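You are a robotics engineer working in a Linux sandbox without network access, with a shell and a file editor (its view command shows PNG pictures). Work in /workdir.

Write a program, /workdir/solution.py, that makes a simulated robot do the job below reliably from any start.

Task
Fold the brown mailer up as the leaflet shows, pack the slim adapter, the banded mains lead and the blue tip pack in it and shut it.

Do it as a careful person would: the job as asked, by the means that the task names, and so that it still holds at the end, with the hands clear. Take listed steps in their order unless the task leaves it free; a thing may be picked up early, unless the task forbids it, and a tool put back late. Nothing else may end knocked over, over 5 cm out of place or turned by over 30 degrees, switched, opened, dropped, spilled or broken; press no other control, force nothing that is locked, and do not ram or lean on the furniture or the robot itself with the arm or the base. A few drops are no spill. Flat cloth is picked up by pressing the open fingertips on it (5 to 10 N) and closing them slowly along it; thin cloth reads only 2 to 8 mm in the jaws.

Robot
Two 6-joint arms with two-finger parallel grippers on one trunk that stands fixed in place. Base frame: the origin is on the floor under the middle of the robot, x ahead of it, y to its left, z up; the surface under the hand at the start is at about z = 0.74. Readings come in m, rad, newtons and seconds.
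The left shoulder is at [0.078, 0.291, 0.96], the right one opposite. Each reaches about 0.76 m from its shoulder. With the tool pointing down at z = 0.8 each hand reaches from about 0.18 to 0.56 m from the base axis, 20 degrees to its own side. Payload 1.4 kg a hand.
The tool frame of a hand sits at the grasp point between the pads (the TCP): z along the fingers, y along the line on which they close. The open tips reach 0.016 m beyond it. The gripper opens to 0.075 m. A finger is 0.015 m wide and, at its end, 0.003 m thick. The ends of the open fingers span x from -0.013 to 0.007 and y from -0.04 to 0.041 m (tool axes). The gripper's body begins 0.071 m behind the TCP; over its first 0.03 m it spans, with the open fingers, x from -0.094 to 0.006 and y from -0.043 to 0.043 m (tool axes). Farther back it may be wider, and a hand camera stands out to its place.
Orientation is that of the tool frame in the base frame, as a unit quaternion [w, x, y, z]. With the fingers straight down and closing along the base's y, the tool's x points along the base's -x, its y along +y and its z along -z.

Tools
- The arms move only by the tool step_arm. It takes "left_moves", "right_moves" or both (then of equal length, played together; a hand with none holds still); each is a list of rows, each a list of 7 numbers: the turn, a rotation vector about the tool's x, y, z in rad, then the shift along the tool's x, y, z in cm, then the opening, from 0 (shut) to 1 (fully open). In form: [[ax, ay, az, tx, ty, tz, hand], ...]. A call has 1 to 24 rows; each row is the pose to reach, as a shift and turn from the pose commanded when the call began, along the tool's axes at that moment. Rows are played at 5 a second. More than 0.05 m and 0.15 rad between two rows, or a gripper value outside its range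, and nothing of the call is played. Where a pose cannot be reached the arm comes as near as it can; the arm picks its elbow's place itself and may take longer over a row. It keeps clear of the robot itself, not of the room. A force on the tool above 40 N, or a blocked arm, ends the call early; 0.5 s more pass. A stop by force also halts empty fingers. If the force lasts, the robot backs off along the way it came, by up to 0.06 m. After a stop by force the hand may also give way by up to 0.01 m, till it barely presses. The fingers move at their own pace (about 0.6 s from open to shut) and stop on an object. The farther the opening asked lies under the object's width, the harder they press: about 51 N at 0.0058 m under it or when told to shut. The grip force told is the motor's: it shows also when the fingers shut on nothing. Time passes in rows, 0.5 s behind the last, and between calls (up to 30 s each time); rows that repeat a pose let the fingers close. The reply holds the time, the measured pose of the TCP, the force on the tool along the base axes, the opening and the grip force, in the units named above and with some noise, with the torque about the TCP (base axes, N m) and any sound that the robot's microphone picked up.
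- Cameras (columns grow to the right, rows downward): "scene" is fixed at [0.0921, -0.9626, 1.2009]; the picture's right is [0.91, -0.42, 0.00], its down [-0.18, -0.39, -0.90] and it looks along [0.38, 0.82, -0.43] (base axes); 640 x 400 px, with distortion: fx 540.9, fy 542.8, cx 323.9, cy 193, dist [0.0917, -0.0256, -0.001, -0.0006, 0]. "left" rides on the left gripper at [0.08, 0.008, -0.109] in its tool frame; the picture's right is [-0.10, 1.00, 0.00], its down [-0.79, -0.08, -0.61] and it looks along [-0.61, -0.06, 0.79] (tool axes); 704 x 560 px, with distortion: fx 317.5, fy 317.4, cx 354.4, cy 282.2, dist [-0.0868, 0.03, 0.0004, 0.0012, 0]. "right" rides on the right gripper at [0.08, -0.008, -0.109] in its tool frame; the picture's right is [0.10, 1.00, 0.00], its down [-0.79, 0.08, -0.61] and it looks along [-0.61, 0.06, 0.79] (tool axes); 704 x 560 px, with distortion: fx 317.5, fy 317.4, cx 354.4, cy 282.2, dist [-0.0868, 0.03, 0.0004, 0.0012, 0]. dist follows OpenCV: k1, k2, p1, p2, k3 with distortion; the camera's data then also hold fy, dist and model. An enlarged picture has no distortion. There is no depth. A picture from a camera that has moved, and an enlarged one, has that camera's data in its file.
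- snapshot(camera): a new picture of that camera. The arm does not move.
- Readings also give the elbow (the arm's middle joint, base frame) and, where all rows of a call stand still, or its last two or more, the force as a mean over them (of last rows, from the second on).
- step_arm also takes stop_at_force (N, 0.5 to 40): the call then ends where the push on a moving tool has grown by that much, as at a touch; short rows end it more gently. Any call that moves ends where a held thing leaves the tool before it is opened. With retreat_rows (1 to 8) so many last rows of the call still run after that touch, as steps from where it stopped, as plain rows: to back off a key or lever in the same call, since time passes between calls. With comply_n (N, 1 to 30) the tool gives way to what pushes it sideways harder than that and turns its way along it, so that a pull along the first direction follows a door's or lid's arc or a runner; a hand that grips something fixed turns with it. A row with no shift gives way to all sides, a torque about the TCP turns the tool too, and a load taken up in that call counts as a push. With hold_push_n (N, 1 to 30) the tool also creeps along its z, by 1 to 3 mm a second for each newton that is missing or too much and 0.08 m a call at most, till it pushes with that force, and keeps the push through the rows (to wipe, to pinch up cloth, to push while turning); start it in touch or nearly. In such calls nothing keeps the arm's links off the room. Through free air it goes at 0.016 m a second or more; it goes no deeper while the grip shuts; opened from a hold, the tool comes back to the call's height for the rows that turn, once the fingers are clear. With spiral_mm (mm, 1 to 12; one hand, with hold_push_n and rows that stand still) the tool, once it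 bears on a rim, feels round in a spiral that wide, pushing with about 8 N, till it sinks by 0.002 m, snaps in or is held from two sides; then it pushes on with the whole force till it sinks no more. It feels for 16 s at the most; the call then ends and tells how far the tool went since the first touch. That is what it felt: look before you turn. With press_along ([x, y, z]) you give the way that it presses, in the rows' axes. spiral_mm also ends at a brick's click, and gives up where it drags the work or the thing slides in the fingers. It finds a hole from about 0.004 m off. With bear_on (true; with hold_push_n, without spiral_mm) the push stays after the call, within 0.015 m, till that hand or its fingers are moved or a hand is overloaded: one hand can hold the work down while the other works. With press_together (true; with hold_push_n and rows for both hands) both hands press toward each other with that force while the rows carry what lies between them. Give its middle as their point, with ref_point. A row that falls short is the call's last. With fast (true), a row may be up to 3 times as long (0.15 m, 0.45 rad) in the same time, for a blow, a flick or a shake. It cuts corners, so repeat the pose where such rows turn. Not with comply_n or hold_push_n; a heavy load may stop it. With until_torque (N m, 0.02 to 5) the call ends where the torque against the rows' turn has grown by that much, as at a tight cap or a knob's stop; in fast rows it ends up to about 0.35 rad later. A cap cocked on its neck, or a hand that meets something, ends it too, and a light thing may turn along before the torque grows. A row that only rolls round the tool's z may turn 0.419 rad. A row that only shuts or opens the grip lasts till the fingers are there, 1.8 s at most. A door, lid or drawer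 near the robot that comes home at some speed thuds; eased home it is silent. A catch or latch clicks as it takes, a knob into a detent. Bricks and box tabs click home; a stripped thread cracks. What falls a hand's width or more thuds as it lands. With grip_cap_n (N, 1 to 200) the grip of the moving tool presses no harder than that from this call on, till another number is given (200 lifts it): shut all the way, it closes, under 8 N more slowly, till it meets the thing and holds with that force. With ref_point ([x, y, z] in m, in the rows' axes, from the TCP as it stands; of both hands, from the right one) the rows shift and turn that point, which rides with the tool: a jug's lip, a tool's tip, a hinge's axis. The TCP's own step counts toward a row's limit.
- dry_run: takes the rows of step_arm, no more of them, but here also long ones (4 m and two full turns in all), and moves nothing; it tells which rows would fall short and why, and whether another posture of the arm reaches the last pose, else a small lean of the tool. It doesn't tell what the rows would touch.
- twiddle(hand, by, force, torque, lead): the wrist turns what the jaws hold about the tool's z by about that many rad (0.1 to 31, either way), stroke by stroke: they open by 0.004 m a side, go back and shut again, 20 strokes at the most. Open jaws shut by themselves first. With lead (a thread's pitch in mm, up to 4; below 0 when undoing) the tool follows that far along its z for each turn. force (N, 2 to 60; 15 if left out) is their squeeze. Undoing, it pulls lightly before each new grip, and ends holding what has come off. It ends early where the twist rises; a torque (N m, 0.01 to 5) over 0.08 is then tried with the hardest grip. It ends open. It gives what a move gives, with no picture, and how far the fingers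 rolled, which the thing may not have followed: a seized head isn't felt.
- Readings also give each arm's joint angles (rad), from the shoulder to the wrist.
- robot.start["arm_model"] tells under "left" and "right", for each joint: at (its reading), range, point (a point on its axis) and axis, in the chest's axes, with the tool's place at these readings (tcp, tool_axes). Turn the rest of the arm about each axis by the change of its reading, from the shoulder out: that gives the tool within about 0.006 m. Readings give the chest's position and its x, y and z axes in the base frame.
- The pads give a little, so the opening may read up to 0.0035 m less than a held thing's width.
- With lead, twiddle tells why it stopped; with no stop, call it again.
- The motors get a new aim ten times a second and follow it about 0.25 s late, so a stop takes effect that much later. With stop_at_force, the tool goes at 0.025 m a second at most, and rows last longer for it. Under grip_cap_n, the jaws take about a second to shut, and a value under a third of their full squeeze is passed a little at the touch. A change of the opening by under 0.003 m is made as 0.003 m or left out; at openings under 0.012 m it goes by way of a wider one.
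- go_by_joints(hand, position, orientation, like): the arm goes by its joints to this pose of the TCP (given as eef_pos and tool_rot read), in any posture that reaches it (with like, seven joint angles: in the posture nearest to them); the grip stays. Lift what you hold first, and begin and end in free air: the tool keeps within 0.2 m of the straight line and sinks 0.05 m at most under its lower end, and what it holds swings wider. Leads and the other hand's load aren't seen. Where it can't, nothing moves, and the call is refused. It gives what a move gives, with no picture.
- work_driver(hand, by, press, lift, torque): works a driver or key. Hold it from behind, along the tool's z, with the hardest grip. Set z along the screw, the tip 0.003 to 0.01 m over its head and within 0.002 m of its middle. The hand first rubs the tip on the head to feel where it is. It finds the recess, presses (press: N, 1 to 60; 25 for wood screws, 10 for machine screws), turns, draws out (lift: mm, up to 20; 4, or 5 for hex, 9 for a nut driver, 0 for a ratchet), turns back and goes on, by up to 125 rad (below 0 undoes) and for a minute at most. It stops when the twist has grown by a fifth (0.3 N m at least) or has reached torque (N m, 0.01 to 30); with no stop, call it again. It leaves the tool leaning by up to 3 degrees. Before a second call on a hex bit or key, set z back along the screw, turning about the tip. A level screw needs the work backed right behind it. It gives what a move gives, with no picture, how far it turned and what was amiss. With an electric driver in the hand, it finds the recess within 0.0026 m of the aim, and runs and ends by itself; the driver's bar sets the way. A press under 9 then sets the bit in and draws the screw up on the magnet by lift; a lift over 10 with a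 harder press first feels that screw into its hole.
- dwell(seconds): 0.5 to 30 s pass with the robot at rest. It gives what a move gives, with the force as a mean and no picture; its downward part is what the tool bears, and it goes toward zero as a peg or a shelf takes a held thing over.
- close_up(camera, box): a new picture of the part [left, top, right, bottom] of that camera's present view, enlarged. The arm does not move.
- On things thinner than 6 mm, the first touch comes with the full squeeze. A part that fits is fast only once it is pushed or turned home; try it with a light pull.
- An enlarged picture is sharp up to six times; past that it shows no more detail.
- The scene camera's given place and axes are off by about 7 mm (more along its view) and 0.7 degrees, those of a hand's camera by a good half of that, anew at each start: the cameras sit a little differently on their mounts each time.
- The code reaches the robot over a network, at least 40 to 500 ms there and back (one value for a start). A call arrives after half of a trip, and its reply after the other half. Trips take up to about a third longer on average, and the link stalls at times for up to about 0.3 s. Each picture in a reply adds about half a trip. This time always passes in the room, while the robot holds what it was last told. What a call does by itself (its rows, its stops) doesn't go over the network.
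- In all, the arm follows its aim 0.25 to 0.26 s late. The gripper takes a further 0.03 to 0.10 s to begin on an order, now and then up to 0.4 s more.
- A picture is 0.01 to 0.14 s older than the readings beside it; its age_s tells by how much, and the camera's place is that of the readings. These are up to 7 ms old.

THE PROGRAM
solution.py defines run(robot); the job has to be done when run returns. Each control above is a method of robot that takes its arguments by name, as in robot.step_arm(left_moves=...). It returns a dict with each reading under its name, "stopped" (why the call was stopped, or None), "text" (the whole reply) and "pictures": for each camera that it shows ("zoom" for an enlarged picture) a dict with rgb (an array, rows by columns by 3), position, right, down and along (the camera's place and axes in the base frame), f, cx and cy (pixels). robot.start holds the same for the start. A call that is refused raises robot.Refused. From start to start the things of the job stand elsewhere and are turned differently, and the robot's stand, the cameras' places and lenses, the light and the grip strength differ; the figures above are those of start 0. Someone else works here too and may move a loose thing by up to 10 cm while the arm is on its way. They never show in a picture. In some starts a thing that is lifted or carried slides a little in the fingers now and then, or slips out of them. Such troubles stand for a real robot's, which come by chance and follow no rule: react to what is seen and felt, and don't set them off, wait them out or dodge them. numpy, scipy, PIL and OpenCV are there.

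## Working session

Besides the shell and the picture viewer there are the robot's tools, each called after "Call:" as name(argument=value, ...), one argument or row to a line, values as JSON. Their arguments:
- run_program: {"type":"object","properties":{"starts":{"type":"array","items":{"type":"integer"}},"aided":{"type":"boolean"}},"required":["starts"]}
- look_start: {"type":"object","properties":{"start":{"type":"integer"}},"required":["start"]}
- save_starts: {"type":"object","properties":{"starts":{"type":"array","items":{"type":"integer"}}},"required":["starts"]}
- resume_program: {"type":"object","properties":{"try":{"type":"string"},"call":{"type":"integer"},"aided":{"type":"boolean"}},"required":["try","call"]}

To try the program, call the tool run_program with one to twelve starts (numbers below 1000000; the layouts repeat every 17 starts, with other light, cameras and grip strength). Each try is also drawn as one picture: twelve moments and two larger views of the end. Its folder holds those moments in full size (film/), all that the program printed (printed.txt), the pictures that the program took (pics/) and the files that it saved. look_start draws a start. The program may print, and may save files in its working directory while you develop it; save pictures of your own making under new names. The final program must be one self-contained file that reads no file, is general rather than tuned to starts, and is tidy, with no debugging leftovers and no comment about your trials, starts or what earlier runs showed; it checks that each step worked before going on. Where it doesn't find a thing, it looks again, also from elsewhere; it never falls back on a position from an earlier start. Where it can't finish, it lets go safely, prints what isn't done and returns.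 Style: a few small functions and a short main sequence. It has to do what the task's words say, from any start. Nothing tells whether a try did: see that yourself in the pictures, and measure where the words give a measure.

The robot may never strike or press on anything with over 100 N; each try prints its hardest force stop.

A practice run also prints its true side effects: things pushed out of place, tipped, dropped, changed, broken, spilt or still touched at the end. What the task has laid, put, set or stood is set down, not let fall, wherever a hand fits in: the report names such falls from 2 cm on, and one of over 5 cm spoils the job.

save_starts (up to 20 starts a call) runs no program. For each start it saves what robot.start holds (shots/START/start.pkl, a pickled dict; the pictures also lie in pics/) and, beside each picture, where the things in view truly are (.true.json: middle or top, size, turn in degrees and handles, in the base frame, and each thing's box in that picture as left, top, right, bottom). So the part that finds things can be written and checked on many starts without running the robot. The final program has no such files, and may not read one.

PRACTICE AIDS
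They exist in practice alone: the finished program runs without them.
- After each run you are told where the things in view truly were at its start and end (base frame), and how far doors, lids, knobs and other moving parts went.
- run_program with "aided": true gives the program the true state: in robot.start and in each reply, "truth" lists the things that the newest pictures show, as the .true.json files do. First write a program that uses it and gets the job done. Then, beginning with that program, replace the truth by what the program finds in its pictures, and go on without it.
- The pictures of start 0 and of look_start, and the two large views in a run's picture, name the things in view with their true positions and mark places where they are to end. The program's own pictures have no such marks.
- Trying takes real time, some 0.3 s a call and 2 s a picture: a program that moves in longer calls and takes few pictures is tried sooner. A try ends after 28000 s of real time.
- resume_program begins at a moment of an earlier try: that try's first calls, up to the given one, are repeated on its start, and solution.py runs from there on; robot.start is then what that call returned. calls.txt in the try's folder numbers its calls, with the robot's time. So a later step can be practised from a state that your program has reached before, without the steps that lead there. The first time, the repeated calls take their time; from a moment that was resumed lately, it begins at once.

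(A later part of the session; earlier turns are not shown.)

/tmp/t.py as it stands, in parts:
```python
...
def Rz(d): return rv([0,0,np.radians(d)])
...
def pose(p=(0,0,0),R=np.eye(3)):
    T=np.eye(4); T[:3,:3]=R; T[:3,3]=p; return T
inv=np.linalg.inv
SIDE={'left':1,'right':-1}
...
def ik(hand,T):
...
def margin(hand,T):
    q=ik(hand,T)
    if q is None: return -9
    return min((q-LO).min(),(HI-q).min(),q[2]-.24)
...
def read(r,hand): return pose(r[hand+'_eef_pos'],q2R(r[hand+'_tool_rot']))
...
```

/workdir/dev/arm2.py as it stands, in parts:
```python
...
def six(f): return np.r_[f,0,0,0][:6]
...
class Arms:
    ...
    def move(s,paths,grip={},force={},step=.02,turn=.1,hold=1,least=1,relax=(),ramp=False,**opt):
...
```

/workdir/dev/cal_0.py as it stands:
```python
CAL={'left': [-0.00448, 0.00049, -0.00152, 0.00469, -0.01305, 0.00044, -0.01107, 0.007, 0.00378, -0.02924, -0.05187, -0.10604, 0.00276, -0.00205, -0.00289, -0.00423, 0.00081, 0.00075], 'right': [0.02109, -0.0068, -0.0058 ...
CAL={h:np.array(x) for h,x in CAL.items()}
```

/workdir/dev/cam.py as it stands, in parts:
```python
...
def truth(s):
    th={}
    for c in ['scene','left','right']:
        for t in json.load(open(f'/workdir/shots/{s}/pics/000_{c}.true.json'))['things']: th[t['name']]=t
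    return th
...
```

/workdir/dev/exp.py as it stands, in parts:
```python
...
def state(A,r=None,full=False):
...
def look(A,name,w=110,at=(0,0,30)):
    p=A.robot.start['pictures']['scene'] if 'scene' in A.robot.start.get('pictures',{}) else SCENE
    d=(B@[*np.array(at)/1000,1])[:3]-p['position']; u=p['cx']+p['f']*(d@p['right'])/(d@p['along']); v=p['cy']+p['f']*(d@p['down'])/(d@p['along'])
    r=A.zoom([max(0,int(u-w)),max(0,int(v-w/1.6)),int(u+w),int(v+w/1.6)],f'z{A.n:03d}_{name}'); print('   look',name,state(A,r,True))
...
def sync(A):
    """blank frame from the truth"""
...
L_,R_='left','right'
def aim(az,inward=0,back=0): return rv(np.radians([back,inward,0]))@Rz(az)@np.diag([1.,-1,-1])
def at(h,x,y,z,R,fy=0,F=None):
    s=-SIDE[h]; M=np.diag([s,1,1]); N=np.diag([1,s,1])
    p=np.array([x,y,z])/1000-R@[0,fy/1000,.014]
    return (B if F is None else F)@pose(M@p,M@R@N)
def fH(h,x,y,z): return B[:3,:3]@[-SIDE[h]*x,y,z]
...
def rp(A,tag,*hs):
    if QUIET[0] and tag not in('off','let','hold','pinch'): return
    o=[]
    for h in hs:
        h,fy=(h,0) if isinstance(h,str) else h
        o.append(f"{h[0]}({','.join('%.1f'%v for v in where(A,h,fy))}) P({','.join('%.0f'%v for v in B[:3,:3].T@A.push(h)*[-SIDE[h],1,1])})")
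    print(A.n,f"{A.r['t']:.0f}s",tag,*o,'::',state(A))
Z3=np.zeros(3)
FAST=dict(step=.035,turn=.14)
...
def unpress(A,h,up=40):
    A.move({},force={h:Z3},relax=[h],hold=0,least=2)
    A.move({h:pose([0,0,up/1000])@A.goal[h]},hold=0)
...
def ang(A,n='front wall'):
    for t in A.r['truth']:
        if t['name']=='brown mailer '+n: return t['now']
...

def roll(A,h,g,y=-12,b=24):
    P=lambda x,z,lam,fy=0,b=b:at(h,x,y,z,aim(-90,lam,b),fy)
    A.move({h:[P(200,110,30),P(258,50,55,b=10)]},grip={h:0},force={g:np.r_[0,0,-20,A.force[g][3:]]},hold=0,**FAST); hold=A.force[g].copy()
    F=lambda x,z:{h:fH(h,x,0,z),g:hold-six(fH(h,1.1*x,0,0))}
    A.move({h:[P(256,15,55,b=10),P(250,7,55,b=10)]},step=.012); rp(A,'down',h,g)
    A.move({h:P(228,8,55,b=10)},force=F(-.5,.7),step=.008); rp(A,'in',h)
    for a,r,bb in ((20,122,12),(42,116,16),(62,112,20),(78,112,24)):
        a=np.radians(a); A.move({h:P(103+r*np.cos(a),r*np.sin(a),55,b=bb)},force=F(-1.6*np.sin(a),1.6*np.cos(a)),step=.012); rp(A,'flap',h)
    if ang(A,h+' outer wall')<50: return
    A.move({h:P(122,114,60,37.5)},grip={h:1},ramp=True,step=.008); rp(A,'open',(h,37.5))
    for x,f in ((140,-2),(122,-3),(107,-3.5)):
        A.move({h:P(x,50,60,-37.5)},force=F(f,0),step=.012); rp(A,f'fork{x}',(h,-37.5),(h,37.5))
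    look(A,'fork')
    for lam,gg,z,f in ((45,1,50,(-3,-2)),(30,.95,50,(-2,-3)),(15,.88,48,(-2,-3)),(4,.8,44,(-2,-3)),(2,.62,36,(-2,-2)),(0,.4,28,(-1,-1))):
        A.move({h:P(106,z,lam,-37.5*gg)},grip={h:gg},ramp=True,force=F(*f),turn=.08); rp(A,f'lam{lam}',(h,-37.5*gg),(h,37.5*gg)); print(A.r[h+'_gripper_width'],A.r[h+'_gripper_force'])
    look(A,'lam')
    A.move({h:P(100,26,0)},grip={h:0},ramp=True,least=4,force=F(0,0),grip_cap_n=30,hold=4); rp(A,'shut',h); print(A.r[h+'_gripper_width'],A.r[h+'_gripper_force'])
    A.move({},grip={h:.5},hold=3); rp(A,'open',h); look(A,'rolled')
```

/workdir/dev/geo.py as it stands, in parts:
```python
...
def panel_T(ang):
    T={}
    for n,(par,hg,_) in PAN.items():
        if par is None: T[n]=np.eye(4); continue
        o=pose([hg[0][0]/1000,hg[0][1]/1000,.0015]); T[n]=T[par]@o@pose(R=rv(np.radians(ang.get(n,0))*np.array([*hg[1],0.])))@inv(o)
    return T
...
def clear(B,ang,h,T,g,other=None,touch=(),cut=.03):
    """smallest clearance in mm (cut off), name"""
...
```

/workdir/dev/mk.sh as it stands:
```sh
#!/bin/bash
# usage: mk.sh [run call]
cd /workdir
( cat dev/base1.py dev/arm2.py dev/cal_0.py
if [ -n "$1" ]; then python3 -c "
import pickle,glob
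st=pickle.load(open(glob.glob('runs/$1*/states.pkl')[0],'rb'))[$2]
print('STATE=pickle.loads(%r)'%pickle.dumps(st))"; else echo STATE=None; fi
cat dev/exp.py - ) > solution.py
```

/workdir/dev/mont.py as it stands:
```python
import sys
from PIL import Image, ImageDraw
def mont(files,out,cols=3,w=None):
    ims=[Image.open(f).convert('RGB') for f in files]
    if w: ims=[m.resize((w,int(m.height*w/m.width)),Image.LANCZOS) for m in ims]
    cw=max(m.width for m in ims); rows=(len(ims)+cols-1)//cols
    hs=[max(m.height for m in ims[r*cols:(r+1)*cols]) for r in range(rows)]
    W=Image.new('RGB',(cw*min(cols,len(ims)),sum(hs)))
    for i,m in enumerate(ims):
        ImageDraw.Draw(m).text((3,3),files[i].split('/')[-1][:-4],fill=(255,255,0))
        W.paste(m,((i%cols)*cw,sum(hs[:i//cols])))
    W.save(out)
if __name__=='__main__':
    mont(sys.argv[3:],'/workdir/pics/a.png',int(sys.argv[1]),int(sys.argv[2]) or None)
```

```bash
cd /workdir; python3 - <<'EOF'
s=open('dev/exp.py').read()
i=s.index('def roll(')
s=s[:i]+'''def roll(A,h,g,y=-12,b=24,W=20):
    P=lambda x,z,lam,fy=0,b=b:at(h,x,y,z,aim(-90,lam,b),fy)
    def say(t): rp(A,t,h); print('  ',A.r[h+'_gripper_width'],A.r[h+'_gripper_force'],[ang(A,h+' '+n) for n in('outer wall','wall top','inner wall')])
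    A.move({h:[P(200,110,30),P(258,50,55,b=10)]},grip={h:0},force={g:np.r_[0,0,-W,A.force[g][3:]]},hold=0,**FAST); hold=A.force[g].copy()
    F=lambda x,z:{h:fH(h,x,0,z),g:hold-six(fH(h,1.1*x,0,0))}
    A.move({h:[P(256,15,55,b=10),P(250,7,55,b=10)]},step=.012); rp(A,'down',h,g)
    A.move({h:P(228,8,55,b=10)},force=F(-.5,.7),step=.008); rp(A,'in',h)
    for a,r,bb in ((20,122,12),(42,116,16),(62,112,20),(78,112,24)):
        a=np.radians(a); A.move({h:P(103+r*np.cos(a),r*np.sin(a),55,b=bb)},force=F(-1.6*np.sin(a),1.6*np.cos(a)),step=.012); rp(A,'flap',h)
    A.move({h:P(122,114,60,37.5)},grip={h:1},ramp=True,step=.008); rp(A,'open',(h,37.5))
    for x,f in ((140,-2),(122,-3),(107,-3.5)):
        A.move({h:P(x,50,60,-37.5)},force=F(f,0),step=.012); rp(A,f'fork{x}',(h,-37.5),(h,37.5))
    for lam,gg,z,f in ((45,1,50,(-3,-2)),(30,.95,50,(-2,-3)),(15,.88,48,(-2,-3)),(4,.8,44,(-2,-3)),(2,.62,36,(-2,-2)),(0,.4,24,(-1,-1))):
        A.move({h:P(106,z,lam,-37.5*gg)},grip={h:gg},ramp=True,force=F(*f),turn=.08); rp(A,f'lam{lam}',(h,-37.5*gg),(h,37.5*gg))
    A.move({h:P(100,20,0)},grip={h:0},least=2,force=F(0,-3),grip_cap_n=200,hold=4); say('shut')
    A.move({},force={h:[0,0,-8]},grip={h:0},grip_cap_n=20,least=2,hold=0)
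    for lam in (-8,-15):
        A.move({h:P(100+25*np.sin(np.radians(-lam)),19,lam)},hold=2); say(f'lam{lam}')
    A.move({h:P(100,22,0)},force={h:Z3},least=2,hold=0); A.move({},grip={h:.5},hold=2); say('open'); look(A,'rolled')
'''
open('dev/exp.py','w').write(s)
EOF
dev/mk.sh 063 212 <<'EOF'
def main(A):
    h=L_; g=R_; state(A)
    A.move({g:at(g,100,-5,25,aim(-90,0,24))},hold=0); A.move({},grip={g:0},grip_cap_n=200,hold=3); A.move({},force={g:[0,0,-10],h:Z3},least=2,hold=0)
    A.move({},grip={h:.5},hold=2); rp(A,'let',h,g)
    A.move({h:[at(h,105,0,95,aim(-90,5,40)),at(h,150,-12,125,aim(-90,20,24))]},**FAST); rp(A,'up',h); look(A,'free')
    roll(A,h,g,W=16)
EOF
```

```text
(no output)
```

Call:
resume_program(
  try="063_start0",
  call=212,
  aided=true,
)

```text
start 0: the program ran to its end; ended at 444 s after 30 calls; force stops 0; side effects: sample box right side is still touched; sample box right inner is still touched; sample box left inner is still touched; picture: runs/064_start0/film.png
truly, at the start (base frame, m): brown mailer middle [0.366, -0.027, 0.741], turned -78.0 degrees; slim adapter middle [0.411, 0.278, 0.753], turned -7.0 degrees; brown mailer inside top [0.37, -0.026, 0.743], turned -78.0 degrees; banded mains lead middle [0.544, 0.354, 0.749], turned -165.0 degrees; blue tip pack middle [0.369, -0.336, 0.749], turned -59.0 degrees; brown mailer right front ear middle [0.299, -0.173, 0.741], turned to -0.0 degrees (shut 90.0, open 0.0); brown mailer right outer wall middle [0.395, -0.161, 0.741], turned to 0.0 degrees (shut 90.0, open 0.0); brown mailer front wall middle [0.27, -0.047, 0.741], turned to 0.0 degrees (shut 90.0, open 0.0); brown mailer left inner wall middle [0.321, 0.18, 0.741], turned to 0.0 degrees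 (shut 90.0, open 0.0); brown mailer left wall top middle [0.328, 0.144, 0.741], turned to 0.0 degrees (shut 90.0, open 0.0); brown mailer right wall top middle [0.403, -0.197, 0.741], turned to 0.0 degrees (shut 90.0, open 0.0); brown mailer left outer wall middle [0.336, 0.108, 0.741], turned to 0.0 degrees (shut 90.0, open 0.0); brown mailer left front ear middle [0.244, 0.079, 0.741], turned to -0.0 degrees (shut 90.0, open 0.0); brown mailer right inner wall middle [0.411, -0.233, 0.741], turned to 0.0 degrees (shut 90.0, open 0.0); brown mailer right back ear middle [0.488, -0.132, 0.741], turned to 0.0 degrees (shut 90.0, open 0.0); brown mailer left back ear middle [0.433, 0.12, 0.741], turned to 0.0 degrees (shut 90.0, open 0.0)
truly, at the end (base frame, m): brown mailer middle [0.37, 0.0, 0.741], turned -95.0 degrees; slim adapter middle [0.338, 0.4, 0.753], turned -7.0 degrees; banded mains lead middle [0.544, 0.354, 0.749], turned -165.0 degrees; blue tip pack middle [0.369, -0.336, 0.749], turned -59.0 degrees; brown mailer right inner wall middle [0.362, -0.096, 0.777], turned to 98.7 degrees (shut 90.0, open 0.0); brown mailer right outer wall middle [0.361, -0.103, 0.776], turned to 90.3 degrees (shut 90.0, open 0.0); brown mailer left outer wall middle [0.379, 0.103, 0.776], turned to 89.4 degrees (shut 90.0, open 0.0); brown mailer left front ear middle [0.342, 0.103, 0.775], turned to 89.6 degrees (shut 90.0, open 0.0); brown mailer left inner wall middle [0.377, 0.089, 0.782], turned to 114.8 degrees (shut 90.0, open 0.0); brown mailer right front ear middle [0.325, -0.097, 0.775], turned to 89.9 degrees (shut 90.0, open 0.0); brown mailer right wall top middle [0.361, -0.099, 0.81], turned to 81.7 degrees (shut 90.0, open 0.0); brown mailer left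 wall top middle [0.379, 0.101, 0.812], turned to 48.8 degrees (shut 90.0, open 0.0); brown mailer front wall middle [0.305, 0.005, 0.775], turned to 88.2 degrees (shut 90.0, open 0.0); brown mailer right lid wing middle [0.423, -0.123, 0.873], turned to -0.2 degrees (shut 90.0, open 0.0); brown mailer back wall middle [0.433, -0.006, 0.776], turned to 90.3 degrees (shut 90.0, open 0.0); brown mailer left lid wing middle [0.443, 0.111, 0.873], turned to 0.2 degrees (shut 90.0, open 0.0)
truly, parts that move: brown mailer right front ear turns from 90 (shut) to 0 (open) degrees: -0 at the start, -0 to 90 on the way, 89.9 at the end; brown mailer right outer wall turns from 90 (shut) to 0 (open) degrees: 0 at the start, 0 to 90.4 on the way, 90.3 at the end; brown mailer front wall turns from 90 (shut) to 0 (open) degrees: 0 at the start, 0 to 88.2 on the way, 88.2 at the end; brown mailer left inner wall turns from 90 (shut) to 0 (open) degrees: 0 at the start, 0 to 138.3 on the way, 114.8 at the end; brown mailer left wall top turns from 90 (shut) to 0 (open) degrees: 0 at the start, -0.8 to 60.5 on the way, 48.8 at the end; brown mailer right wall top turns from 90 (shut) to 0 (open) degrees: 0 at the start, 0 to 93.9 on the way, 81.7 at the end; brown mailer left outer wall turns from 90 (shut) to 0 (open) degrees: 0 at the start, 0 to 90.4 on the way, 89.4 at the end; brown mailer left front ear turns from 90 (shut) to 0 (open) degrees: -0 at the start, -0 to 90.1 on the way, 89.6 at the end
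,-1,-5) :: box 1,-2,2 y-95 t0 | LBear 91 | Rtop 81
217 400s up l(150.2,-11.3,125.2) P(1,-1,2) :: box 1,-2,2 y-95 t0
   look free box 1,-2,2 y-95 t0 | Rin 99 | Rout 90 | RFear 90 | Rtop 81 | F 88 | LFear 90 | B 91 | LBear 91
220 405s down l(250.4,-12.4,7.9) P(-2,1,-1) r(100.7,-12.9,19.1) P(2,-1,-11) :: box 1,-2,2 y-95 t0 | Lin 16
221 407s in l(227.0,-12.5,11.1) P(-1,1,0) :: box 1,-2,1 y-95 t0 | Lin 19 | Ltop 2
222 409s flap l(215.4,-11.6,45.6) P(-1,0,1) :: box 1,-2,2 y-95 t0 | Lin 25 | Ltop 5 | Lout 11
223 410s flap l(187.1,-12.3,80.9) P(-1,1,1) :: box 1,-2,2 y-95 t0 | Lin 32 | Ltop 8 | Lout 28
224 412s flap l(154.5,-11.7,101.9) P(-3,1,-1) :: box 1,-2,2 y-95 t0 | Lout 49
225 414s flap l(123.9,-12.6,111.7) P(-2,1,-0) :: box 1,-2,1 y-95 t0 | Lout 66
226 416s open l(119.4,-12.3,117.5) P(1,-0,1) :: box 1,-2,1 y-95 t0 | Ltop 7 | Lin 28 | Lout 71
227 418s fork140 l(137.3,-14.6,50.3) P(-2,1,-0) l(99.7,-29.0,113.6) P(-2,1,-0) :: box 1,-2,1 y-95 t0 | Lout 81
228 419s fork122 l(116.7,-15.1,53.0) P(-2,1,-1) l(80.1,-30.7,116.5) P(-2,1,-1) :: box 1,-2,1 y-95 t0 | Lin 27 | Lout 90
229 421s fork107 l(103.8,-14.8,52.3) P(-4,1,-2) l(66.9,-30.1,115.8) P(-4,1,-2) :: box 1,-2,1 y-95 t0 | Ltop 10 | Lin 34
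230 423s lam45 l(103.5,-12.6,50.8) P(-3,0,-3) l(50.7,-25.1,102.6) P(-3,0,-3) :: box 1,-2,1 y-95 t0 | Ltop 16 | Lin 49
231 425s lam30 l(103.3,-14.3,48.3) P(-1,0,-3) l(41.8,-21.7,83.6) P(-1,0,-3) :: box 1,-2,1 y-95 t0 | Lin 69
232 427s lam15 l(102.7,-15.5,45.9) P(-1,0,-4) l(39.1,-19.2,63.3) P(-1,0,-4) :: box 1,-2,1 y-95 t0 | Lin 90 | Ltop 15
233 428s lam4 l(101.7,-15.2,41.7) P(-1,-0,-2) l(41.9,-16.5,47.0) P(-1,-0,-2) :: box 1,-2,1 y-95 t0 | Lin 106
234 430s lam2 l(101.8,-14.1,35.8) P(-1,2,-5) l(55.4,-14.7,38.2) P(-1,2,-5) :: box 1,-2,1 y-95 t0 | Lin 121 | Ltop 13
235 432s lam0 l(103.0,-9.7,25.8) P(-1,2,-6) l(73.0,-9.9,26.0) P(-1,2,-6) :: box 2,-2,1 y-95 t0 | Lin 138 | Ltop 16 | LBear 90
236 434s shut l(98.2,-9.6,22.7) P(-1,2,-10) :: box 2,-2,1 y-95 t0 | Lin 122 | Ltop 57
   0.0082 46.6 [90.4, 57.1, 122.4]
238 437s lam-8 l(97.9,-11.2,21.8) P(1,-0,-7) :: box 2,-2,1 y-95 t0 | Lin 120 | Ltop 60
   0.0104 22.2 [90.4, 59.9, 119.7]
239 440s lam-15 l(97.5,-11.7,21.0) P(1,0,-6) :: box 5,-2,1 y-95 t0
   0.0159 23.6 [90.4, 60.5, 119.2]
241 443s open l(95.0,-9.4,21.5) P(1,-0,1) :: box 5,-2,1 y-95 t0 | Lin 115 | Ltop 49
   0.0378 0.3 [89.4, 48.8, 114.8]
   look rolled box 5,-2,1 y-95 t0 | Rin 99 | Rout 90 | Lout 89 | LFear 90 | Lin 115 | RFear 90 | Rtop 82 | Ltop 49 | LBear 90 | F 88 | B 90
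```

```bash
cd /workdir; dev/mk.sh 064 241 <<'EOF'
def main(A):
    h=L_; g=R_; state(A)
    def say(t): rp(A,t,h); print('  ',A.r[h+'_gripper_width'],A.r[h+'_gripper_force'],[ang(A,'left '+n) for n in('outer wall','wall top','inner wall')])
    A.move({h:at(h,98,-8,100,aim(-90,0,24))}); say('up')
    o=aim(-20,8,15)
    A.move({h:at(h,99,-10,100,o)},grip={h:0},**FAST)
    A.move({h:at(h,99,-10,72,o)},step=.008); say('touch')
    for n in (6,12,18,24):
        A.move({h:at(h,98,-10,70,o)},force={h:fH(h,-.15*n,0,-n)},least=2,hold=1); say(f'n{n}')
    look(A,'top')
    unpress(A,h,30); say('off'); look(A,'top')
EOF
```

```text
(no output)
```

Call:
resume_program(
  try="064_start0",
  call=241,
  aided=true,
)

```text
start 0: the program ran to its end; ended at 461 s after 11 calls; force stops 0; side effects: sample box right side is still touched; sample box right inner is still touched; picture: runs/065_start0/film.png
truly, at the start (base frame, m): brown mailer middle [0.366, -0.027, 0.741], turned -78.0 degrees; slim adapter middle [0.411, 0.278, 0.753], turned -7.0 degrees; brown mailer inside top [0.37, -0.026, 0.743], turned -78.0 degrees; banded mains lead middle [0.544, 0.354, 0.749], turned -165.0 degrees; blue tip pack middle [0.369, -0.336, 0.749], turned -59.0 degrees; brown mailer right front ear middle [0.299, -0.173, 0.741], turned to -0.0 degrees (shut 90.0, open 0.0); brown mailer right outer wall middle [0.395, -0.161, 0.741], turned to 0.0 degrees (shut 90.0, open 0.0); brown mailer front wall middle [0.27, -0.047, 0.741], turned to 0.0 degrees (shut 90.0, open 0.0); brown mailer left inner wall middle [0.321, 0.18, 0.741], turned to 0.0 degrees (shut 90.0, open 0.0); brown mailer left wall top middle [0.328, 0.144, 0.741], turned to 0.0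 degrees (shut 90.0, open 0.0); brown mailer right wall top middle [0.403, -0.197, 0.741], turned to 0.0 degrees (shut 90.0, open 0.0); brown mailer left outer wall middle [0.336, 0.108, 0.741], turned to 0.0 degrees (shut 90.0, open 0.0); brown mailer left front ear middle [0.244, 0.079, 0.741], turned to -0.0 degrees (shut 90.0, open 0.0); brown mailer right inner wall middle [0.411, -0.233, 0.741], turned to 0.0 degrees (shut 90.0, open 0.0); brown mailer right back ear middle [0.488, -0.132, 0.741], turned to 0.0 degrees (shut 90.0, open 0.0); brown mailer left back ear middle [0.433, 0.12, 0.741], turned to 0.0 degrees (shut 90.0, open 0.0)
truly, at the end (base frame, m): brown mailer middle [0.37, 0.0, 0.741], turned -95.0 degrees; slim adapter middle [0.338, 0.4, 0.753], turned -7.0 degrees; banded mains lead middle [0.544, 0.354, 0.749], turned -165.0 degrees; blue tip pack middle [0.369, -0.336, 0.749], turned -59.0 degrees; brown mailer right inner wall middle [0.361, -0.097, 0.777], turned to 98.7 degrees (shut 90.0, open 0.0); brown mailer right outer wall middle [0.361, -0.103, 0.776], turned to 90.3 degrees (shut 90.0, open 0.0); brown mailer right front ear middle [0.325, -0.097, 0.775], turned to 89.9 degrees (shut 90.0, open 0.0); brown mailer right wall top middle [0.361, -0.099, 0.81], turned to 81.7 degrees (shut 90.0, open 0.0); brown mailer left inner wall middle [0.38, 0.114, 0.813], turned to 74.9 degrees (shut 90.0, open 0.0); brown mailer left wall top middle [0.383, 0.145, 0.798], turned to 33.9 degrees (shut 90.0, open 0.0); brown mailer left lid wing middle [0.443, 0.111, 0.873], turned to 0.2 degrees (shut 90.0, open 0.0); brown mailer left front ear middle [0.342, 0.102, 0.775], turned to 89.8 degrees (shut 90.0, open 0.0); brown mailer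 left outer wall middle [0.381, 0.124, 0.768], turned to 51.2 degrees (shut 90.0, open 0.0); brown mailer left back ear middle [0.413, 0.096, 0.774], turned to 90.1 degrees (shut 90.0, open 0.0); brown mailer front wall middle [0.305, 0.005, 0.775], turned to 88.3 degrees (shut 90.0, open 0.0); brown mailer right lid wing middle [0.423, -0.123, 0.873], turned to -0.2 degrees (shut 90.0, open 0.0)
truly, parts that move: brown mailer right front ear turns from 90 (shut) to 0 (open) degrees: -0 at the start, -0 to 89.9 on the way, 89.9 at the end; brown mailer right outer wall turns from 90 (shut) to 0 (open) degrees: 0 at the start, 0 to 90.3 on the way, 90.3 at the end; brown mailer front wall turns from 90 (shut) to 0 (open) degrees: 0 at the start, 0 to 88.3 on the way, 88.3 at the end; brown mailer left inner wall turns from 90 (shut) to 0 (open) degrees: 0 at the start, 0 to 138.3 on the way, 74.9 at the end; brown mailer left wall top turns from 90 (shut) to 0 (open) degrees: 0 at the start, -0.8 to 60.5 on the way, 33.9 at the end; brown mailer right wall top turns from 90 (shut) to 0 (open) degrees: 0 at the start, 0 to 81.7 on the way, 81.7 at the end; brown mailer left outer wall turns from 90 (shut) to 0 (open) degrees: 0 at the start, 0 to 90.4 on the way, 51.2 at the end; brown mailer left front ear turns from 90 (shut) to 0 (open) degrees: -0 at the start, -0 to 91.7 on the way, 89.8 at the end
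   B [0.37, 0.0, 0.741] -95.0
242 445s up l(94.5,-5.9,102.3) P(0,-1,3) :: box 0,0,1 y-95 t0 | Lin 75 | Ltop 34 | Lout 52
   0.0377 0.1 [51.7, 33.8, 74.9]
244 450s touch l(99.0,-11.8,71.0) P(-1,1,-4) :: box 0,0,1 y-95 t0 | Lin 84 | Ltop 36
   0.0 39.0 [51.1, 35.5, 84.0]
245 452s n6 l(98.8,-12.4,69.9) P(-1,1,-9) :: box 0,0,1 y-95 t0
   0.0 39.3 [51.1, 35.5, 84.0]
246 454s n12 l(98.3,-13.0,69.5) P(-2,1,-15) :: box 0,0,1 y-95 t0
   0.0 39.1 [51.1, 35.5, 84.0]
247 455s n18 l(98.1,-13.6,69.0) P(-3,1,-20) :: box 0,0,1 y-95 t0
   0.0 39.4 [51.1, 35.5, 84.0]
248 456s n24 l(98.7,-14.7,68.2) P(-4,0,-26) :: box 0,0,1 y-95 t0 | LFear 91
   0.0 39.5 [51.2, 35.5, 84.0]
   look top box 0,0,1 y-95 t0 | Rin 99 | Rout 90 | RFear 90 | Lin 84 | Rtop 82 | Ltop 36 | LFear 91 | Lout 51 | LBear 90 | F 88
251 460s off l(95.2,-4.2,102.1) P(0,-1,2) :: box 0,0,1 y-95 t0 | Lin 75 | Ltop 34 | LFear 90
   0.0 39.1 [51.2, 33.9, 75.0]
   look top box 0,0,1 y-95 t0 | Rin 99 | Rout 90 | RFear 90 | Rtop 82 | Lin 75 | Ltop 34 | LFear 90 | Lout 51 | LBear 90 | F 88
```

```bash
cd /workdir; dev/mk.sh 064 229 <<'EOF'
def main(A):
    h=L_; g=R_; state(A); y=-12
    P=lambda x,z,lam,fy=0,b=24:at(h,x,y,z,aim(-90,lam,b),fy)
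    hold=six([0,0,-16]); F=lambda x,z:{h:fH(h,x,0,z),g:hold-six(fH(h,1.1*x,0,0))}
    def say(t): w=A.r[h+'_gripper_width']*500; rp(A,t,(h,-w),(h,w)); print('  ',A.r[h+'_gripper_width'],A.r[h+'_gripper_force'],[ang(A,h+' '+n) for n in('outer wall','wall top','inner wall')])
    for lam,w,z,f in ((55,50,56,(-3,-2)),(48,30,60,(-3,-5)),(38,19,61,(-3,-8)),(22,17,55,(-2,-10)),(10,17,44,(-1,-10)),(2,19,24,(-1,-10))):
        A.move({h:P(105,z,lam,-w/2)},grip={h:w/75},ramp=True,force=F(*f),turn=.08,least=3,step=.008,grip_cap_n=200); say(f'lam{lam}')
    A.move({h:P(100,20,0)},grip={h:0},least=2,force=F(0,-3),grip_cap_n=200,hold=4); say('shut')
    A.move({},force={h:[0,0,-8]},grip={h:0},grip_cap_n=20,least=2,hold=0)
    for lam in (-8,-15):
        A.move({h:P(100+25*np.sin(np.radians(-lam)),19,lam)},hold=2); say(f'lam{lam}')
    A.move({h:P(100,22,0)},force={h:Z3},least=2,hold=0); A.move({},grip={h:.5},hold=2); say('open'); look(A,'rolled')
EOF
```

```text
(no output)
```

Call:
resume_program(
  try="064_start0",
  call=229,
  aided=true,
)

```text
start 0: the program ran to its end; ended at 445 s after 13 calls; force stops 0; side effects: sample box right side is still touched; sample box right inner is still touched; picture: runs/066_start0/film.png
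truly, at the start (base frame, m): brown mailer middle [0.366, -0.027, 0.741], turned -78.0 degrees; slim adapter middle [0.411, 0.278, 0.753], turned -7.0 degrees; brown mailer inside top [0.37, -0.026, 0.743], turned -78.0 degrees; banded mains lead middle [0.544, 0.354, 0.749], turned -165.0 degrees; blue tip pack middle [0.369, -0.336, 0.749], turned -59.0 degrees; brown mailer right front ear middle [0.299, -0.173, 0.741], turned to -0.0 degrees (shut 90.0, open 0.0); brown mailer right outer wall middle [0.395, -0.161, 0.741], turned to 0.0 degrees (shut 90.0, open 0.0); brown mailer front wall middle [0.27, -0.047, 0.741], turned to 0.0 degrees (shut 90.0, open 0.0); brown mailer left inner wall middle [0.321, 0.18, 0.741], turned to 0.0 degrees (shut 90.0, open 0.0); brown mailer left wall top middle [0.328, 0.144, 0.741], turned to 0.0 degrees (shut 90.0, open 0.0); brown mailer right wall top middle [0.403, -0.197, 0.741], turned to 0.0 degrees (shut 90.0, open 0.0); brown mailer left outer wall middle [0.336, 0.108, 0.741], turned to 0.0 degrees (shut 90.0, open 0.0); brown mailer left front ear middle [0.244, 0.079, 0.741], turned to -0.0 degrees (shut 90.0, open 0.0); brown mailer right inner wall middle [0.411, -0.233, 0.741], turned to 0.0 degrees (shut 90.0, open 0.0); brown mailer right back ear middle [0.488, -0.132, 0.741], turned to 0.0 degrees (shut 90.0, open 0.0); brown mailer left back ear middle [0.433, 0.12, 0.741], turned to 0.0 degrees (shut 90.0, open 0.0)
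truly, at the end (base frame, m): brown mailer middle [0.37, 0.0, 0.741], turned -95.0 degrees; slim adapter middle [0.338, 0.4, 0.753], turned -7.0 degrees; banded mains lead middle [0.544, 0.354, 0.749], turned -165.0 degrees; blue tip pack middle [0.369, -0.336, 0.749], turned -59.0 degrees; brown mailer left front ear middle [0.342, 0.103, 0.775], turned to 89.6 degrees (shut 90.0, open 0.0); brown mailer right inner wall middle [0.361, -0.096, 0.777], turned to 98.5 degrees (shut 90.0, open 0.0); brown mailer right outer wall middle [0.36, -0.103, 0.776], turned to 90.3 degrees (shut 90.0, open 0.0); brown mailer right front ear middle [0.325, -0.097, 0.775], turned to 89.9 degrees (shut 90.0, open 0.0); brown mailer left outer wall middle [0.379, 0.103, 0.776], turned to 89.7 degrees (shut 90.0, open 0.0); brown mailer left inner wall middle [0.378, 0.096, 0.777], turned to 98.8 degrees (shut 90.0, open 0.0); brown mailer right wall top middle [0.361, -0.099, 0.81], turned to 81.9 degrees (shut 90.0, open 0.0); brown mailer left wall top middle [0.379, 0.1, 0.81], turned to 80.5 degrees (shut 90.0, open 0.0); brown mailer front wall middle [0.305, 0.006, 0.775], turned to 88.2 degrees (shut 90.0, open 0.0); brown mailer right lid wing middle [0.422, -0.123, 0.873], turned to -0.2 degrees (shut 90.0, open 0.0); brown mailer back wall middle [0.433, -0.006, 0.776], turned to 90.3 degrees (shut 90.0, open 0.0); brown mailer left lid wing middle [0.443, 0.111, 0.873], turned to 0.2 degrees (shut 90.0, open 0.0)
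truly, parts that move: brown mailer right front ear turns from 90 (shut) to 0 (open) degrees: -0 at the start, -0 to 89.9 on the way, 89.9 at the end; brown mailer right outer wall turns from 90 (shut) to 0 (open) degrees: 0 at the start, 0 to 90.3 on the way, 90.3 at the end; brown mailer front wall turns from 90 (shut) to 0 (open) degrees: 0 at the start, 0 to 88.2 on the way, 88.2 at the end; brown mailer left inner wall turns from 90 (shut) to 0 (open) degrees: 0 at the start, 0 to 107.2 on the way, 98.8 at the end; brown mailer left wall top turns from 90 (shut) to 0 (open) degrees: 0 at the start, -0.8 to 99 on the way, 80.5 at the end; brown mailer right wall top turns from 90 (shut) to 0 (open) degrees: 0 at the start, 0 to 81.9 on the way, 81.9 at the end; brown mailer left outer wall turns from 90 (shut) to 0 (open) degrees: 0 at the start, 0 to 90.4 on the way, 89.7 at the end; brown mailer left front ear turns from 90 (shut) to 0 (open) degrees: -0 at the start, -0 to 91.1 on the way, 89.6 at the end
   B [0.37, 0.004, 0.741] -95.0
230 423s lam55 l(103.5,-12.0,58.9) P(-5,1,-4) l(75.0,-21.2,99.1) P(-5,1,-4) :: box 2,-1,1 y-95 t0 | Ltop 12 | Lin 39
   0.0502 1.5 [90.4, 12.3, 39.3]
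231 424s lam48 l(103.2,-11.5,62.9) P(-4,0,-7) l(82.8,-16.7,85.4) P(-4,0,-7) :: box 3,-1,1 y-95 t0 | Ltop 21 | Lin 44
   0.0308 2.1 [90.4, 20.7, 44.3]
232 426s lam38 l(102.7,-12.3,65.0) P(-4,1,-12) l(87.3,-15.2,77.1) P(-4,1,-12) :: box 3,-1,1 y-95 t0 | Ltop 34 | Lin 55
   0.0198 5.2 [90.4, 33.8, 54.6]
233 428s lam22 l(102.7,-13.8,55.5) P(-1,-0,-9) l(87.7,-15.1,61.6) P(-1,-0,-9) :: box 3,-1,1 y-95 t0 | Ltop 98 | Lin 47
   0.0163 2.7 [90.2, 98.4, 47.2]
234 430s lam10 l(101.7,-13.5,44.7) P(-1,1,-12) l(85.0,-14.2,47.9) P(-1,1,-12) :: box 3,-1,1 y-95 t0 | Lin 61
   0.017 6.3 [90.3, 99.0, 60.9]
235 432s lam2 l(101.7,-21.7,16.6) P(0,1,-9) l(80.4,-21.8,17.3) P(0,1,-9) :: box 3,-1,1 y-95 t0 | Lin 83 | Lout 89 | Ltop 84 | LBear 90 | B 90
   0.0213 26.3 [89.2, 84.4, 82.7]
236 434s shut l(102.2,-21.1,16.4) P(1,2,-5) l(93.7,-21.1,16.5) P(1,2,-5) :: box 3,-1,1 y-95 t0 | Lin 107 | Ltop 73
   0.0085 51.5 [89.9, 72.9, 107.2]
   NOTE 238 ['heard: click, click']
238 438s lam-8 l(103.1,-22.0,16.1) P(1,1,-5) l(92.5,-21.8,15.1) P(1,1,-5) :: box 3,-1,1 y-95 t0 | Lout 90 | Lin 101 | Ltop 80
   0.0107 23.0 [90.4, 79.5, 100.8]
239 440s lam-15 l(106.6,-22.3,16.8) P(1,1,-3) l(90.6,-21.8,13.6) P(1,1,-3) :: box 4,-1,1 y-95 t0
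   0.0163 21.9 [90.4, 80.6, 99.7]
241 444s open l(116.4,-16.9,18.2) P(1,1,1) l(78.4,-17.1,18.6) P(1,1,1) :: box 4,0,1 y-95 t0 | Lin 99
   0.038 0.0 [89.7, 80.5, 98.8]
   look rolled box 4,0,1 y-95 t0 | LFear 90 | Rin 98 | Rout 90 | RFear 90 | Lout 90 | Lin 99 | Rtop 82 | Ltop 80 | LBear 90 | F 88 | B 90
```

```bash
cd /workdir; python3 - <<'EOF'
s=open('dev/exp.py').read()
a=s.index("    for lam,gg,z,f in ((45,1,50"); b=s.index("    A.move({h:P(100,20,0)},grip={h:0},least=2")
s=s[:a]+'''    for lam,w,z,f in ((55,50,56,(-3,-2)),(48,30,60,(-3,-5)),(38,19,61,(-3,-8)),(22,17,55,(-2,-10)),(10,17,44,(-1,-10)),(2,19,26,(-1,-6))):
        A.move({h:P(105,z,lam,-w/2)},grip={h:w/75},ramp=True,force=F(*f),turn=.08,least=3,step=.008,grip_cap_n=200); say(f'lam{lam}')
'''+s[b:]
open('dev/exp.py','w').write(s)
EOF
cd dev; cat > t6.py <<'EOF'
from geo import *
import sys
B=pose([.37,0,.74],Rz(-90))
base=dict(F=88,B=90,RF=90,LF=90,RB=90,LB=90,Rout=90,Lout=90,Rtop=82,Ltop=82,Rin=98,Lin=98)
def onpanel(h,ang,n,x,y,d,flip=1):
    """tool in the panel's plane, tip at flat coords x,y pointing along d (flat coords, right side)"""
    d=np.array([*d,0.]); d/=np.linalg.norm(d); yy=np.array([0,0,flip*1.]); R=np.stack([np.cross(yy,d),yy,d],1)
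    s=-SIDE[h]; M=np.diag([s,1,1]); N=np.diag([1,s,1]); p=np.array([x,y,1.5])/1000-.014*d
    return B@panel_T(ang)[n]@pose(M@p,M@R@N)
if __name__=='__main__':
  for beta in (20,35,50,70,90):
    for flip in (1,-1):
        o=[]
        for t in (0,30,60,90,110,125,140):
            ang=dict(base,tuck=t); b=np.radians(beta)
            T=onpanel('right',ang,'tuck',65,288,(-np.cos(b),-np.sin(b)),flip)
            q=ik('right',T); o.append((clear(B,{k:v for k,v in ang.items()},'right',T,.04,touch=('tuck',)),None if q is None else np.degrees(q[3:]).round().astype(int).tolist()))
        print(beta,flip,*[f'{c[0]:.0f}{c[1]}{q}' for c,q in o])
EOF
python3 t6.py; cd ..; python3 dev/mont.py 1 700 runs/066_start0/z*rolled.png
```

```text
20 1 0tuck[28, 23, -58] 0tuck[-8, 30, -64] 0tuck[-49, 36, -75] -50joint[-99, 39, -90] -51joint[-124, 37, -100] -51joint[-135, 35, -107] -51joint[-141, 32, -113]
20 -1 -50joint[23, 21, 112] -50joint[-14, 25, 107] 2tuck[-50, 28, 99] -50joint[-86, 29, 90] -50joint[-107, 28, 84] -51joint[-120, 28, 79] -51joint[-131, 26, 75]
35 1 0tuck[46, 38, -62] 0tuck[6, 49, -65] 0tuck[-40, 59, -75] -50joint[-104, 64, -90] -51joint[-134, 62, -100] -51joint[-145, 58, -107] -51joint[-150, 52, -112]
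35 -1 0tuck[41, 36, 106] 0tuck[0, 41, 104] 0tuck[-44, 46, 98] -50joint[-94, 48, 90] -51joint[-120, 47, 84] -51joint[-135, 45, 80] -51joint[-145, 43, 77]
50 1 0tuck[59, 53, -62] 0tuck[17, 68, -63] 0tuck[-31, 84, -72] -50joint[-103, 91, -90] -51joint[-138, 87, -102] -51joint[-149, 81, -110] -51joint[-153, 73, -115]
50 -1 -50joint[53, 51, 107] 0tuck[11, 59, 106] 0tuck[-37, 67, 100] -50joint[-100, 70, 90] -51joint[-132, 69, 83] -51joint[-146, 66, 79] -51joint[-154, 62, 75]
70 1 0tuck[76, 73, -59] 0tuck[31, 92, -57] 0tuck[-18, 113, -66] -50joint[-96, 124, -90] -51joint[-137, 119, -108] -51joint[-150, 110, -117] -51joint[-154, 99, -122]
70 -1 -50joint[68, 71, 111] -50joint[25, 84, 112] 0tuck[-25, 98, 105] -50joint[-104, 105, 90] -51joint[-143, 102, 79] -51joint[-155, 96, 73] -51joint[-161, 89, 69]
90 1 -59jointNone 0tuck[49, 111, -48] 0tuck[2, 136, -54] -50joint[-87, 150, -90] -51joint[-136, 143, -119] -51joint[-150, 132, -129] -51joint[-154, 119, -132]
90 -1 -50joint[86, 90, 117] -50joint[42, 107, 122] -50joint[-7, 128, 117] -50joint[-100, 140, 90] -51joint[-147, 134, 69] -51joint[-161, 124, 61] -51joint[-165, 114, 58]
```

View /workdir/runs/066_start0/film.png

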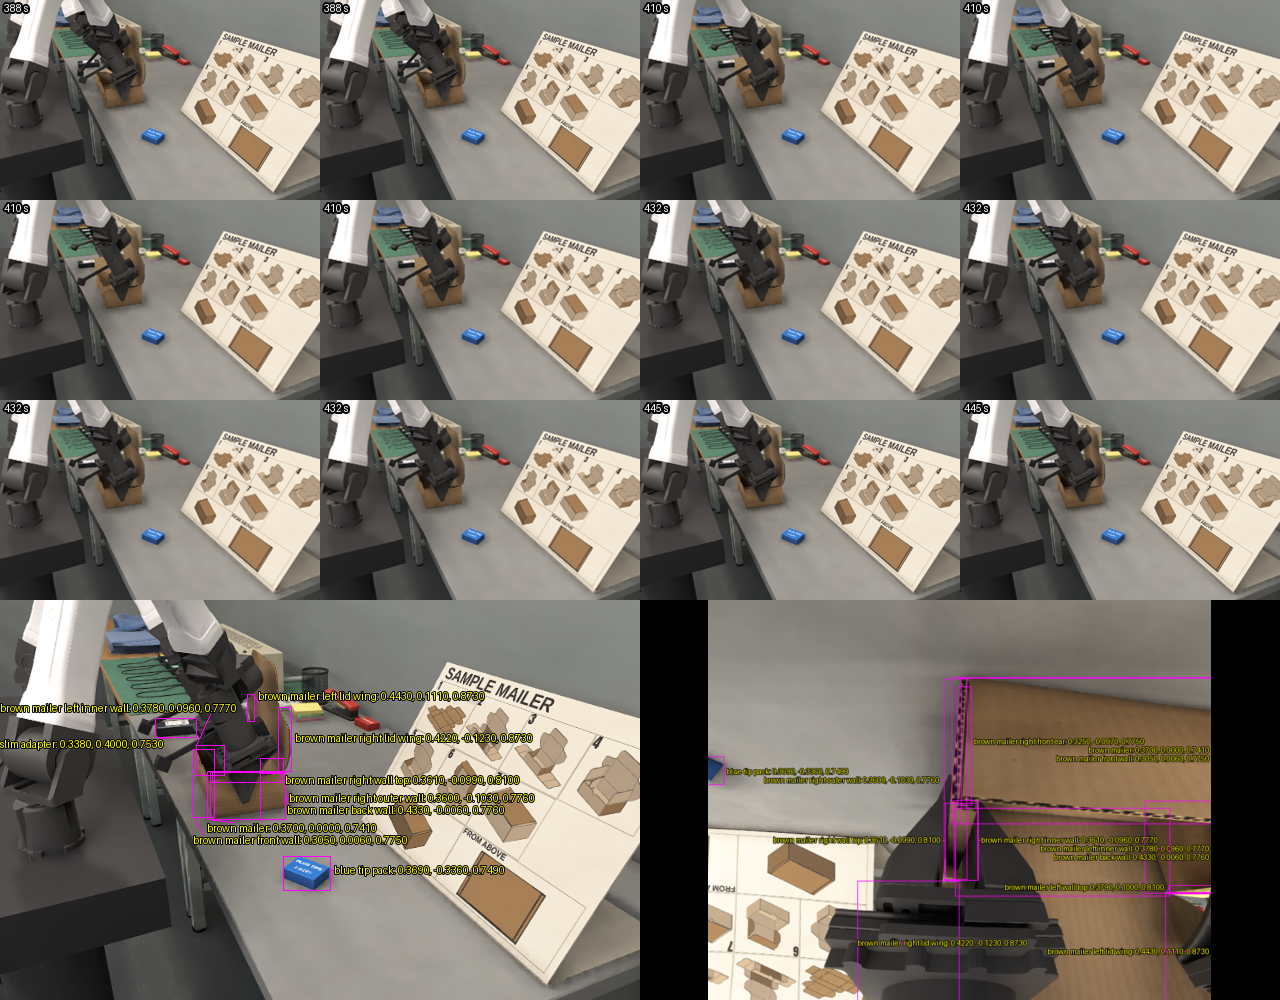

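```bash
cd /workdir; python3 - <<'EOF'
import sys; sys.path.insert(0,'dev')
from cam import *
for n in ('slim adapter','banded mains lead','blue tip pack','brown mailer inside'): print(truth(0)[n])
EOF
cat >> dev/exp.py <<'EOF'

ITEMS={'slim adapter':(104,48,26),'banded mains lead':(100,32,18),'blue tip pack':(55,40,18)}
def itempose(A,n,fallback=None):
    for t in A.r['truth']:
        if t['name']==n: return t['centre'],t['yaw'],t.get('tilt')
    return fallback
def pack(A,h,n,c,yaw,x,y,off,b=15,z=9):
    L,W,H=ITEMS[n]; G=lambda F,up:F@pose([0,-off/1000,(z+up)/1000],aim(-90,0,b))@pose([0,0,-.014])
    Fs=[pose([*c[:2],.74],Rz(yaw+a)) for a in(90,-90)]; F=max(Fs,key=lambda F:min(margin(h,G(F,0)),margin(h,G(F,110))))
    print(n,[margin(h,G(F,0)) for F in Fs],margin(h,G(F,110)))
    A.move({h:G(F,110)},grip={h:1},hold=0,**FAST); A.move({h:G(F,0)},step=.015); A.move({},grip={h:0},grip_cap_n=25,hold=6); print(A.r[h+'_gripper_width'],A.r[h+'_gripper_force'])
    P=B@pose([x/1000,y/1000,.003])
    A.move({h:[G(F,110),G(P@pose([0,-.01,0]),105),G(P,70)]},**FAST); print(itempose(A,n)); A.move({h:G(P,0)},step=.012); rp(A,'down',h)
    A.move({},grip={h:(W+7)/75},hold=3); A.move({h:[G(P,25),G(P@pose([0,-.01,0]),100)]}); t=itempose(A,n)
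    if t: print((inv(B)@[*t[0],1])[:3]*1000,t[1:]); rp(A,'off',h)
EOF
dev/mk.sh 066 242 <<'EOF'
def main(A):
    state(A); A.move({},force={R_:Z3},least=2,hold=0); A.move({},grip={R_:.5},hold=2)
    A.move({h:[at(h,100,-12,100,aim(-90,0,24)),at(h,190,-20,150,aim(-90,10,15))] for h in SIDE},**FAST); sync(A)
    pack(A,L_,'slim adapter',[.338,.4],-7,-46,2,25,z=12)
    pack(A,L_,'banded mains lead',[.544,.354],-165,54,2,25)
    A.move({L_:at(L_,190,-20,150,aim(-90,10,15))},**FAST)
    pack(A,R_,'blue tip pack',[.369,-.336],-59,8,-15,0)
    A.move({R_:at(R_,190,-20,150,aim(-90,10,15))},**FAST); look(A,'packed')
EOF
```

```text
{'name': 'slim adapter', 'centre': [0.411, 0.278, 0.753], 'size': [0.104, 0.048, 0.026], 'yaw': -7.0, 'tilt': 0, 'foot_top_z': [0.74, 0.766], 'box': [616, 219, 711, 298]}
{'name': 'banded mains lead', 'centre': [0.544, 0.354, 0.749], 'size': [0.1, 0.032, 0.018], 'yaw': -165.0, 'tilt': 0, 'foot_top_z': [0.74, 0.758], 'box': [634, 309, 673, 359]}
{'name': 'blue tip pack', 'centre': [0.369, -0.336, 0.749], 'size': [0.055, 0.04, 0.018], 'yaw': -59.0, 'tilt': 0, 'foot_top_z': [0.74, 0.758], 'box': [160, 169, 221, 222]}
{'name': 'brown mailer inside', 'top': [0.37, -0.026, 0.743], 'size': [0.162, 0.101], 'yaw': -78.0}
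```

Call:
resume_program(
  try="066_start0",
  call=242,
  aided=true,
)

```text
start 0: the program ran to its end; ended at 519 s after 27 calls; force stops 0; side effects: none; picture: runs/067_start0/film.png
truly, at the start (base frame, m): brown mailer middle [0.366, -0.027, 0.741], turned -78.0 degrees; slim adapter middle [0.411, 0.278, 0.753], turned -7.0 degrees; brown mailer inside top [0.37, -0.026, 0.743], turned -78.0 degrees; banded mains lead middle [0.544, 0.354, 0.749], turned -165.0 degrees; blue tip pack middle [0.369, -0.336, 0.749], turned -59.0 degrees; brown mailer right front ear middle [0.299, -0.173, 0.741], turned to -0.0 degrees (shut 90.0, open 0.0); brown mailer right outer wall middle [0.395, -0.161, 0.741], turned to 0.0 degrees (shut 90.0, open 0.0); brown mailer front wall middle [0.27, -0.047, 0.741], turned to 0.0 degrees (shut 90.0, open 0.0); brown mailer left inner wall middle [0.321, 0.18, 0.741], turned to 0.0 degrees (shut 90.0, open 0.0); brown mailer left wall top middle [0.328, 0.144, 0.741], turned to 0.0 degrees (shut 90.0, open 0.0); brown mailer right wall top middle [0.403, -0.197, 0.741], turned to 0.0 degrees (shut 90.0, open 0.0); brown mailer left outer wall middle [0.336, 0.108, 0.741], turned to 0.0 degrees (shut 90.0, open 0.0); brown mailer left front ear middle [0.244, 0.079, 0.741], turned to -0.0 degrees (shut 90.0, open 0.0); brown mailer right inner wall middle [0.411, -0.233, 0.741], turned to 0.0 degrees (shut 90.0, open 0.0); brown mailer right back ear middle [0.488, -0.132, 0.741], turned to 0.0 degrees (shut 90.0, open 0.0); brown mailer left back ear middle [0.433, 0.12, 0.741], turned to 0.0 degrees (shut 90.0, open 0.0)
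truly, at the end (base frame, m): brown mailer middle [0.386, 0.02, 0.741], turned -96.0 degrees; slim adapter middle [0.398, 0.067, 0.756], turned -6.0 degrees; brown mailer inside top [0.39, 0.019, 0.743], turned -96.0 degrees; banded mains lead middle [0.396, 0.017, 0.752], turned -174.0 degrees; blue tip pack middle [0.442, -0.314, 0.749], turned -73.0 degrees; brown mailer left lid wing middle [0.46, 0.13, 0.873], turned to 0.3 degrees (shut 90.0, open 0.0); brown mailer left wall top middle [0.397, 0.119, 0.81], turned to 81.0 degrees (shut 90.0, open 0.0); brown mailer right lid wing middle [0.436, -0.104, 0.873], turned to 0.8 degrees (shut 90.0, open 0.0); brown mailer left front ear middle [0.361, 0.123, 0.774], turned to 89.6 degrees (shut 90.0, open 0.0); brown mailer left outer wall middle [0.397, 0.123, 0.776], turned to 89.7 degrees (shut 90.0, open 0.0); brown mailer left inner wall middle [0.396, 0.116, 0.777], turned to 98.4 degrees (shut 90.0, open 0.0); brown mailer right wall top middle [0.376, -0.08, 0.81], turned to 81.1 degrees (shut 90.0, open 0.0); brown mailer left back ear middle [0.431, 0.116, 0.774], turned to 89.6 degrees (shut 90.0, open 0.0); brown mailer right front ear middle [0.341, -0.076, 0.774], turned to 89.6 degrees (shut 90.0, open 0.0); brown mailer right outer wall middle [0.376, -0.083, 0.776], turned to 89.7 degrees (shut 90.0, open 0.0); brown mailer right inner wall middle [0.376, -0.076, 0.777], turned to 98.2 degrees (shut 90.0, open 0.0)
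truly, parts that move: brown mailer right front ear turns from 90 (shut) to 0 (open) degrees: -0 at the start, -0 to 89.9 on the way, 89.6 at the end; brown mailer right outer wall turns from 90 (shut) to 0 (open) degrees: 0 at the start, 0 to 90.3 on the way, 89.7 at the end; brown mailer front wall turns from 90 (shut) to 0 (open) degrees: 0 at the start, 0 to 89.4 on the way, 89.4 at the end; brown mailer left inner wall turns from 90 (shut) to 0 (open) degrees: 0 at the start, 0 to 107.2 on the way, 98.4 at the end; brown mailer left wall top turns from 90 (shut) to 0 (open) degrees: 0 at the start, 0 to 99 on the way, 81 at the end; brown mailer right wall top turns from 90 (shut) to 0 (open) degrees: 0 at the start, 0 to 81.9 on the way, 81.1 at the end; brown mailer left outer wall turns from 90 (shut) to 0 (open) degrees: 0 at the start, 0 to 90.4 on the way, 89.7 at the end; brown mailer left front ear turns from 90 (shut) to 0 (open) degrees: -0 at the start, -0 to 91.1 on the way, 89.6 at the end
   B [0.37, 0.0, 0.741] -95.3
   B [0.37, 0.0, 0.741] -95.0
slim adapter [np.float64(-0.6688882407203365), np.float64(0.6302137281093847)] 0.8289304177824461
0.0478 25.5
([0.373, 0.045, 0.822], -6.0, 2)
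250 465s down l(45.7,-27.2,13.9) P(-0,2,-6) :: box 0,0,1 y-95 t0
[-44.2687   1.1322  16.    ] (-6.0, 0)
252 470s off l(45.7,-30.3,115.6) P(0,-1,3) :: box 0,0,1 y-95 t0
banded mains lead [np.float64(0.9842829923369578), -9] 0.6422880045735178
0.0316 24.1
None
257 487s down l(-55.5,-24.1,18.6) P(-1,2,-7) :: box 49,-5,2 y-111 t0 | F 89 | lid -2
blue tip pack [np.float64(-0.19626341336192787), np.float64(0.8218444662911706)] 0.7820724103738577
0.0 17.6
([0.442, -0.314, 0.749], -73.0, 0)
265 511s down r(9.0,-15.9,20.3) P(-2,2,-10) :: box -7,11,1 y-95 t0 | lid 1
[306.4988  99.1891   9.    ] (-73.0, 0)
267 516s off r(5.3,-24.9,111.3) P(1,-1,3) :: box -21,14,1 y-96 t0
   look packed box -21,14,1 y-96 t0 | Ltop 81 | LFear 90 | Lout 90 | Lin 98 | Rtop 81 | LBear 90 | RFear 90 | Rout 90 | Rin 98
```

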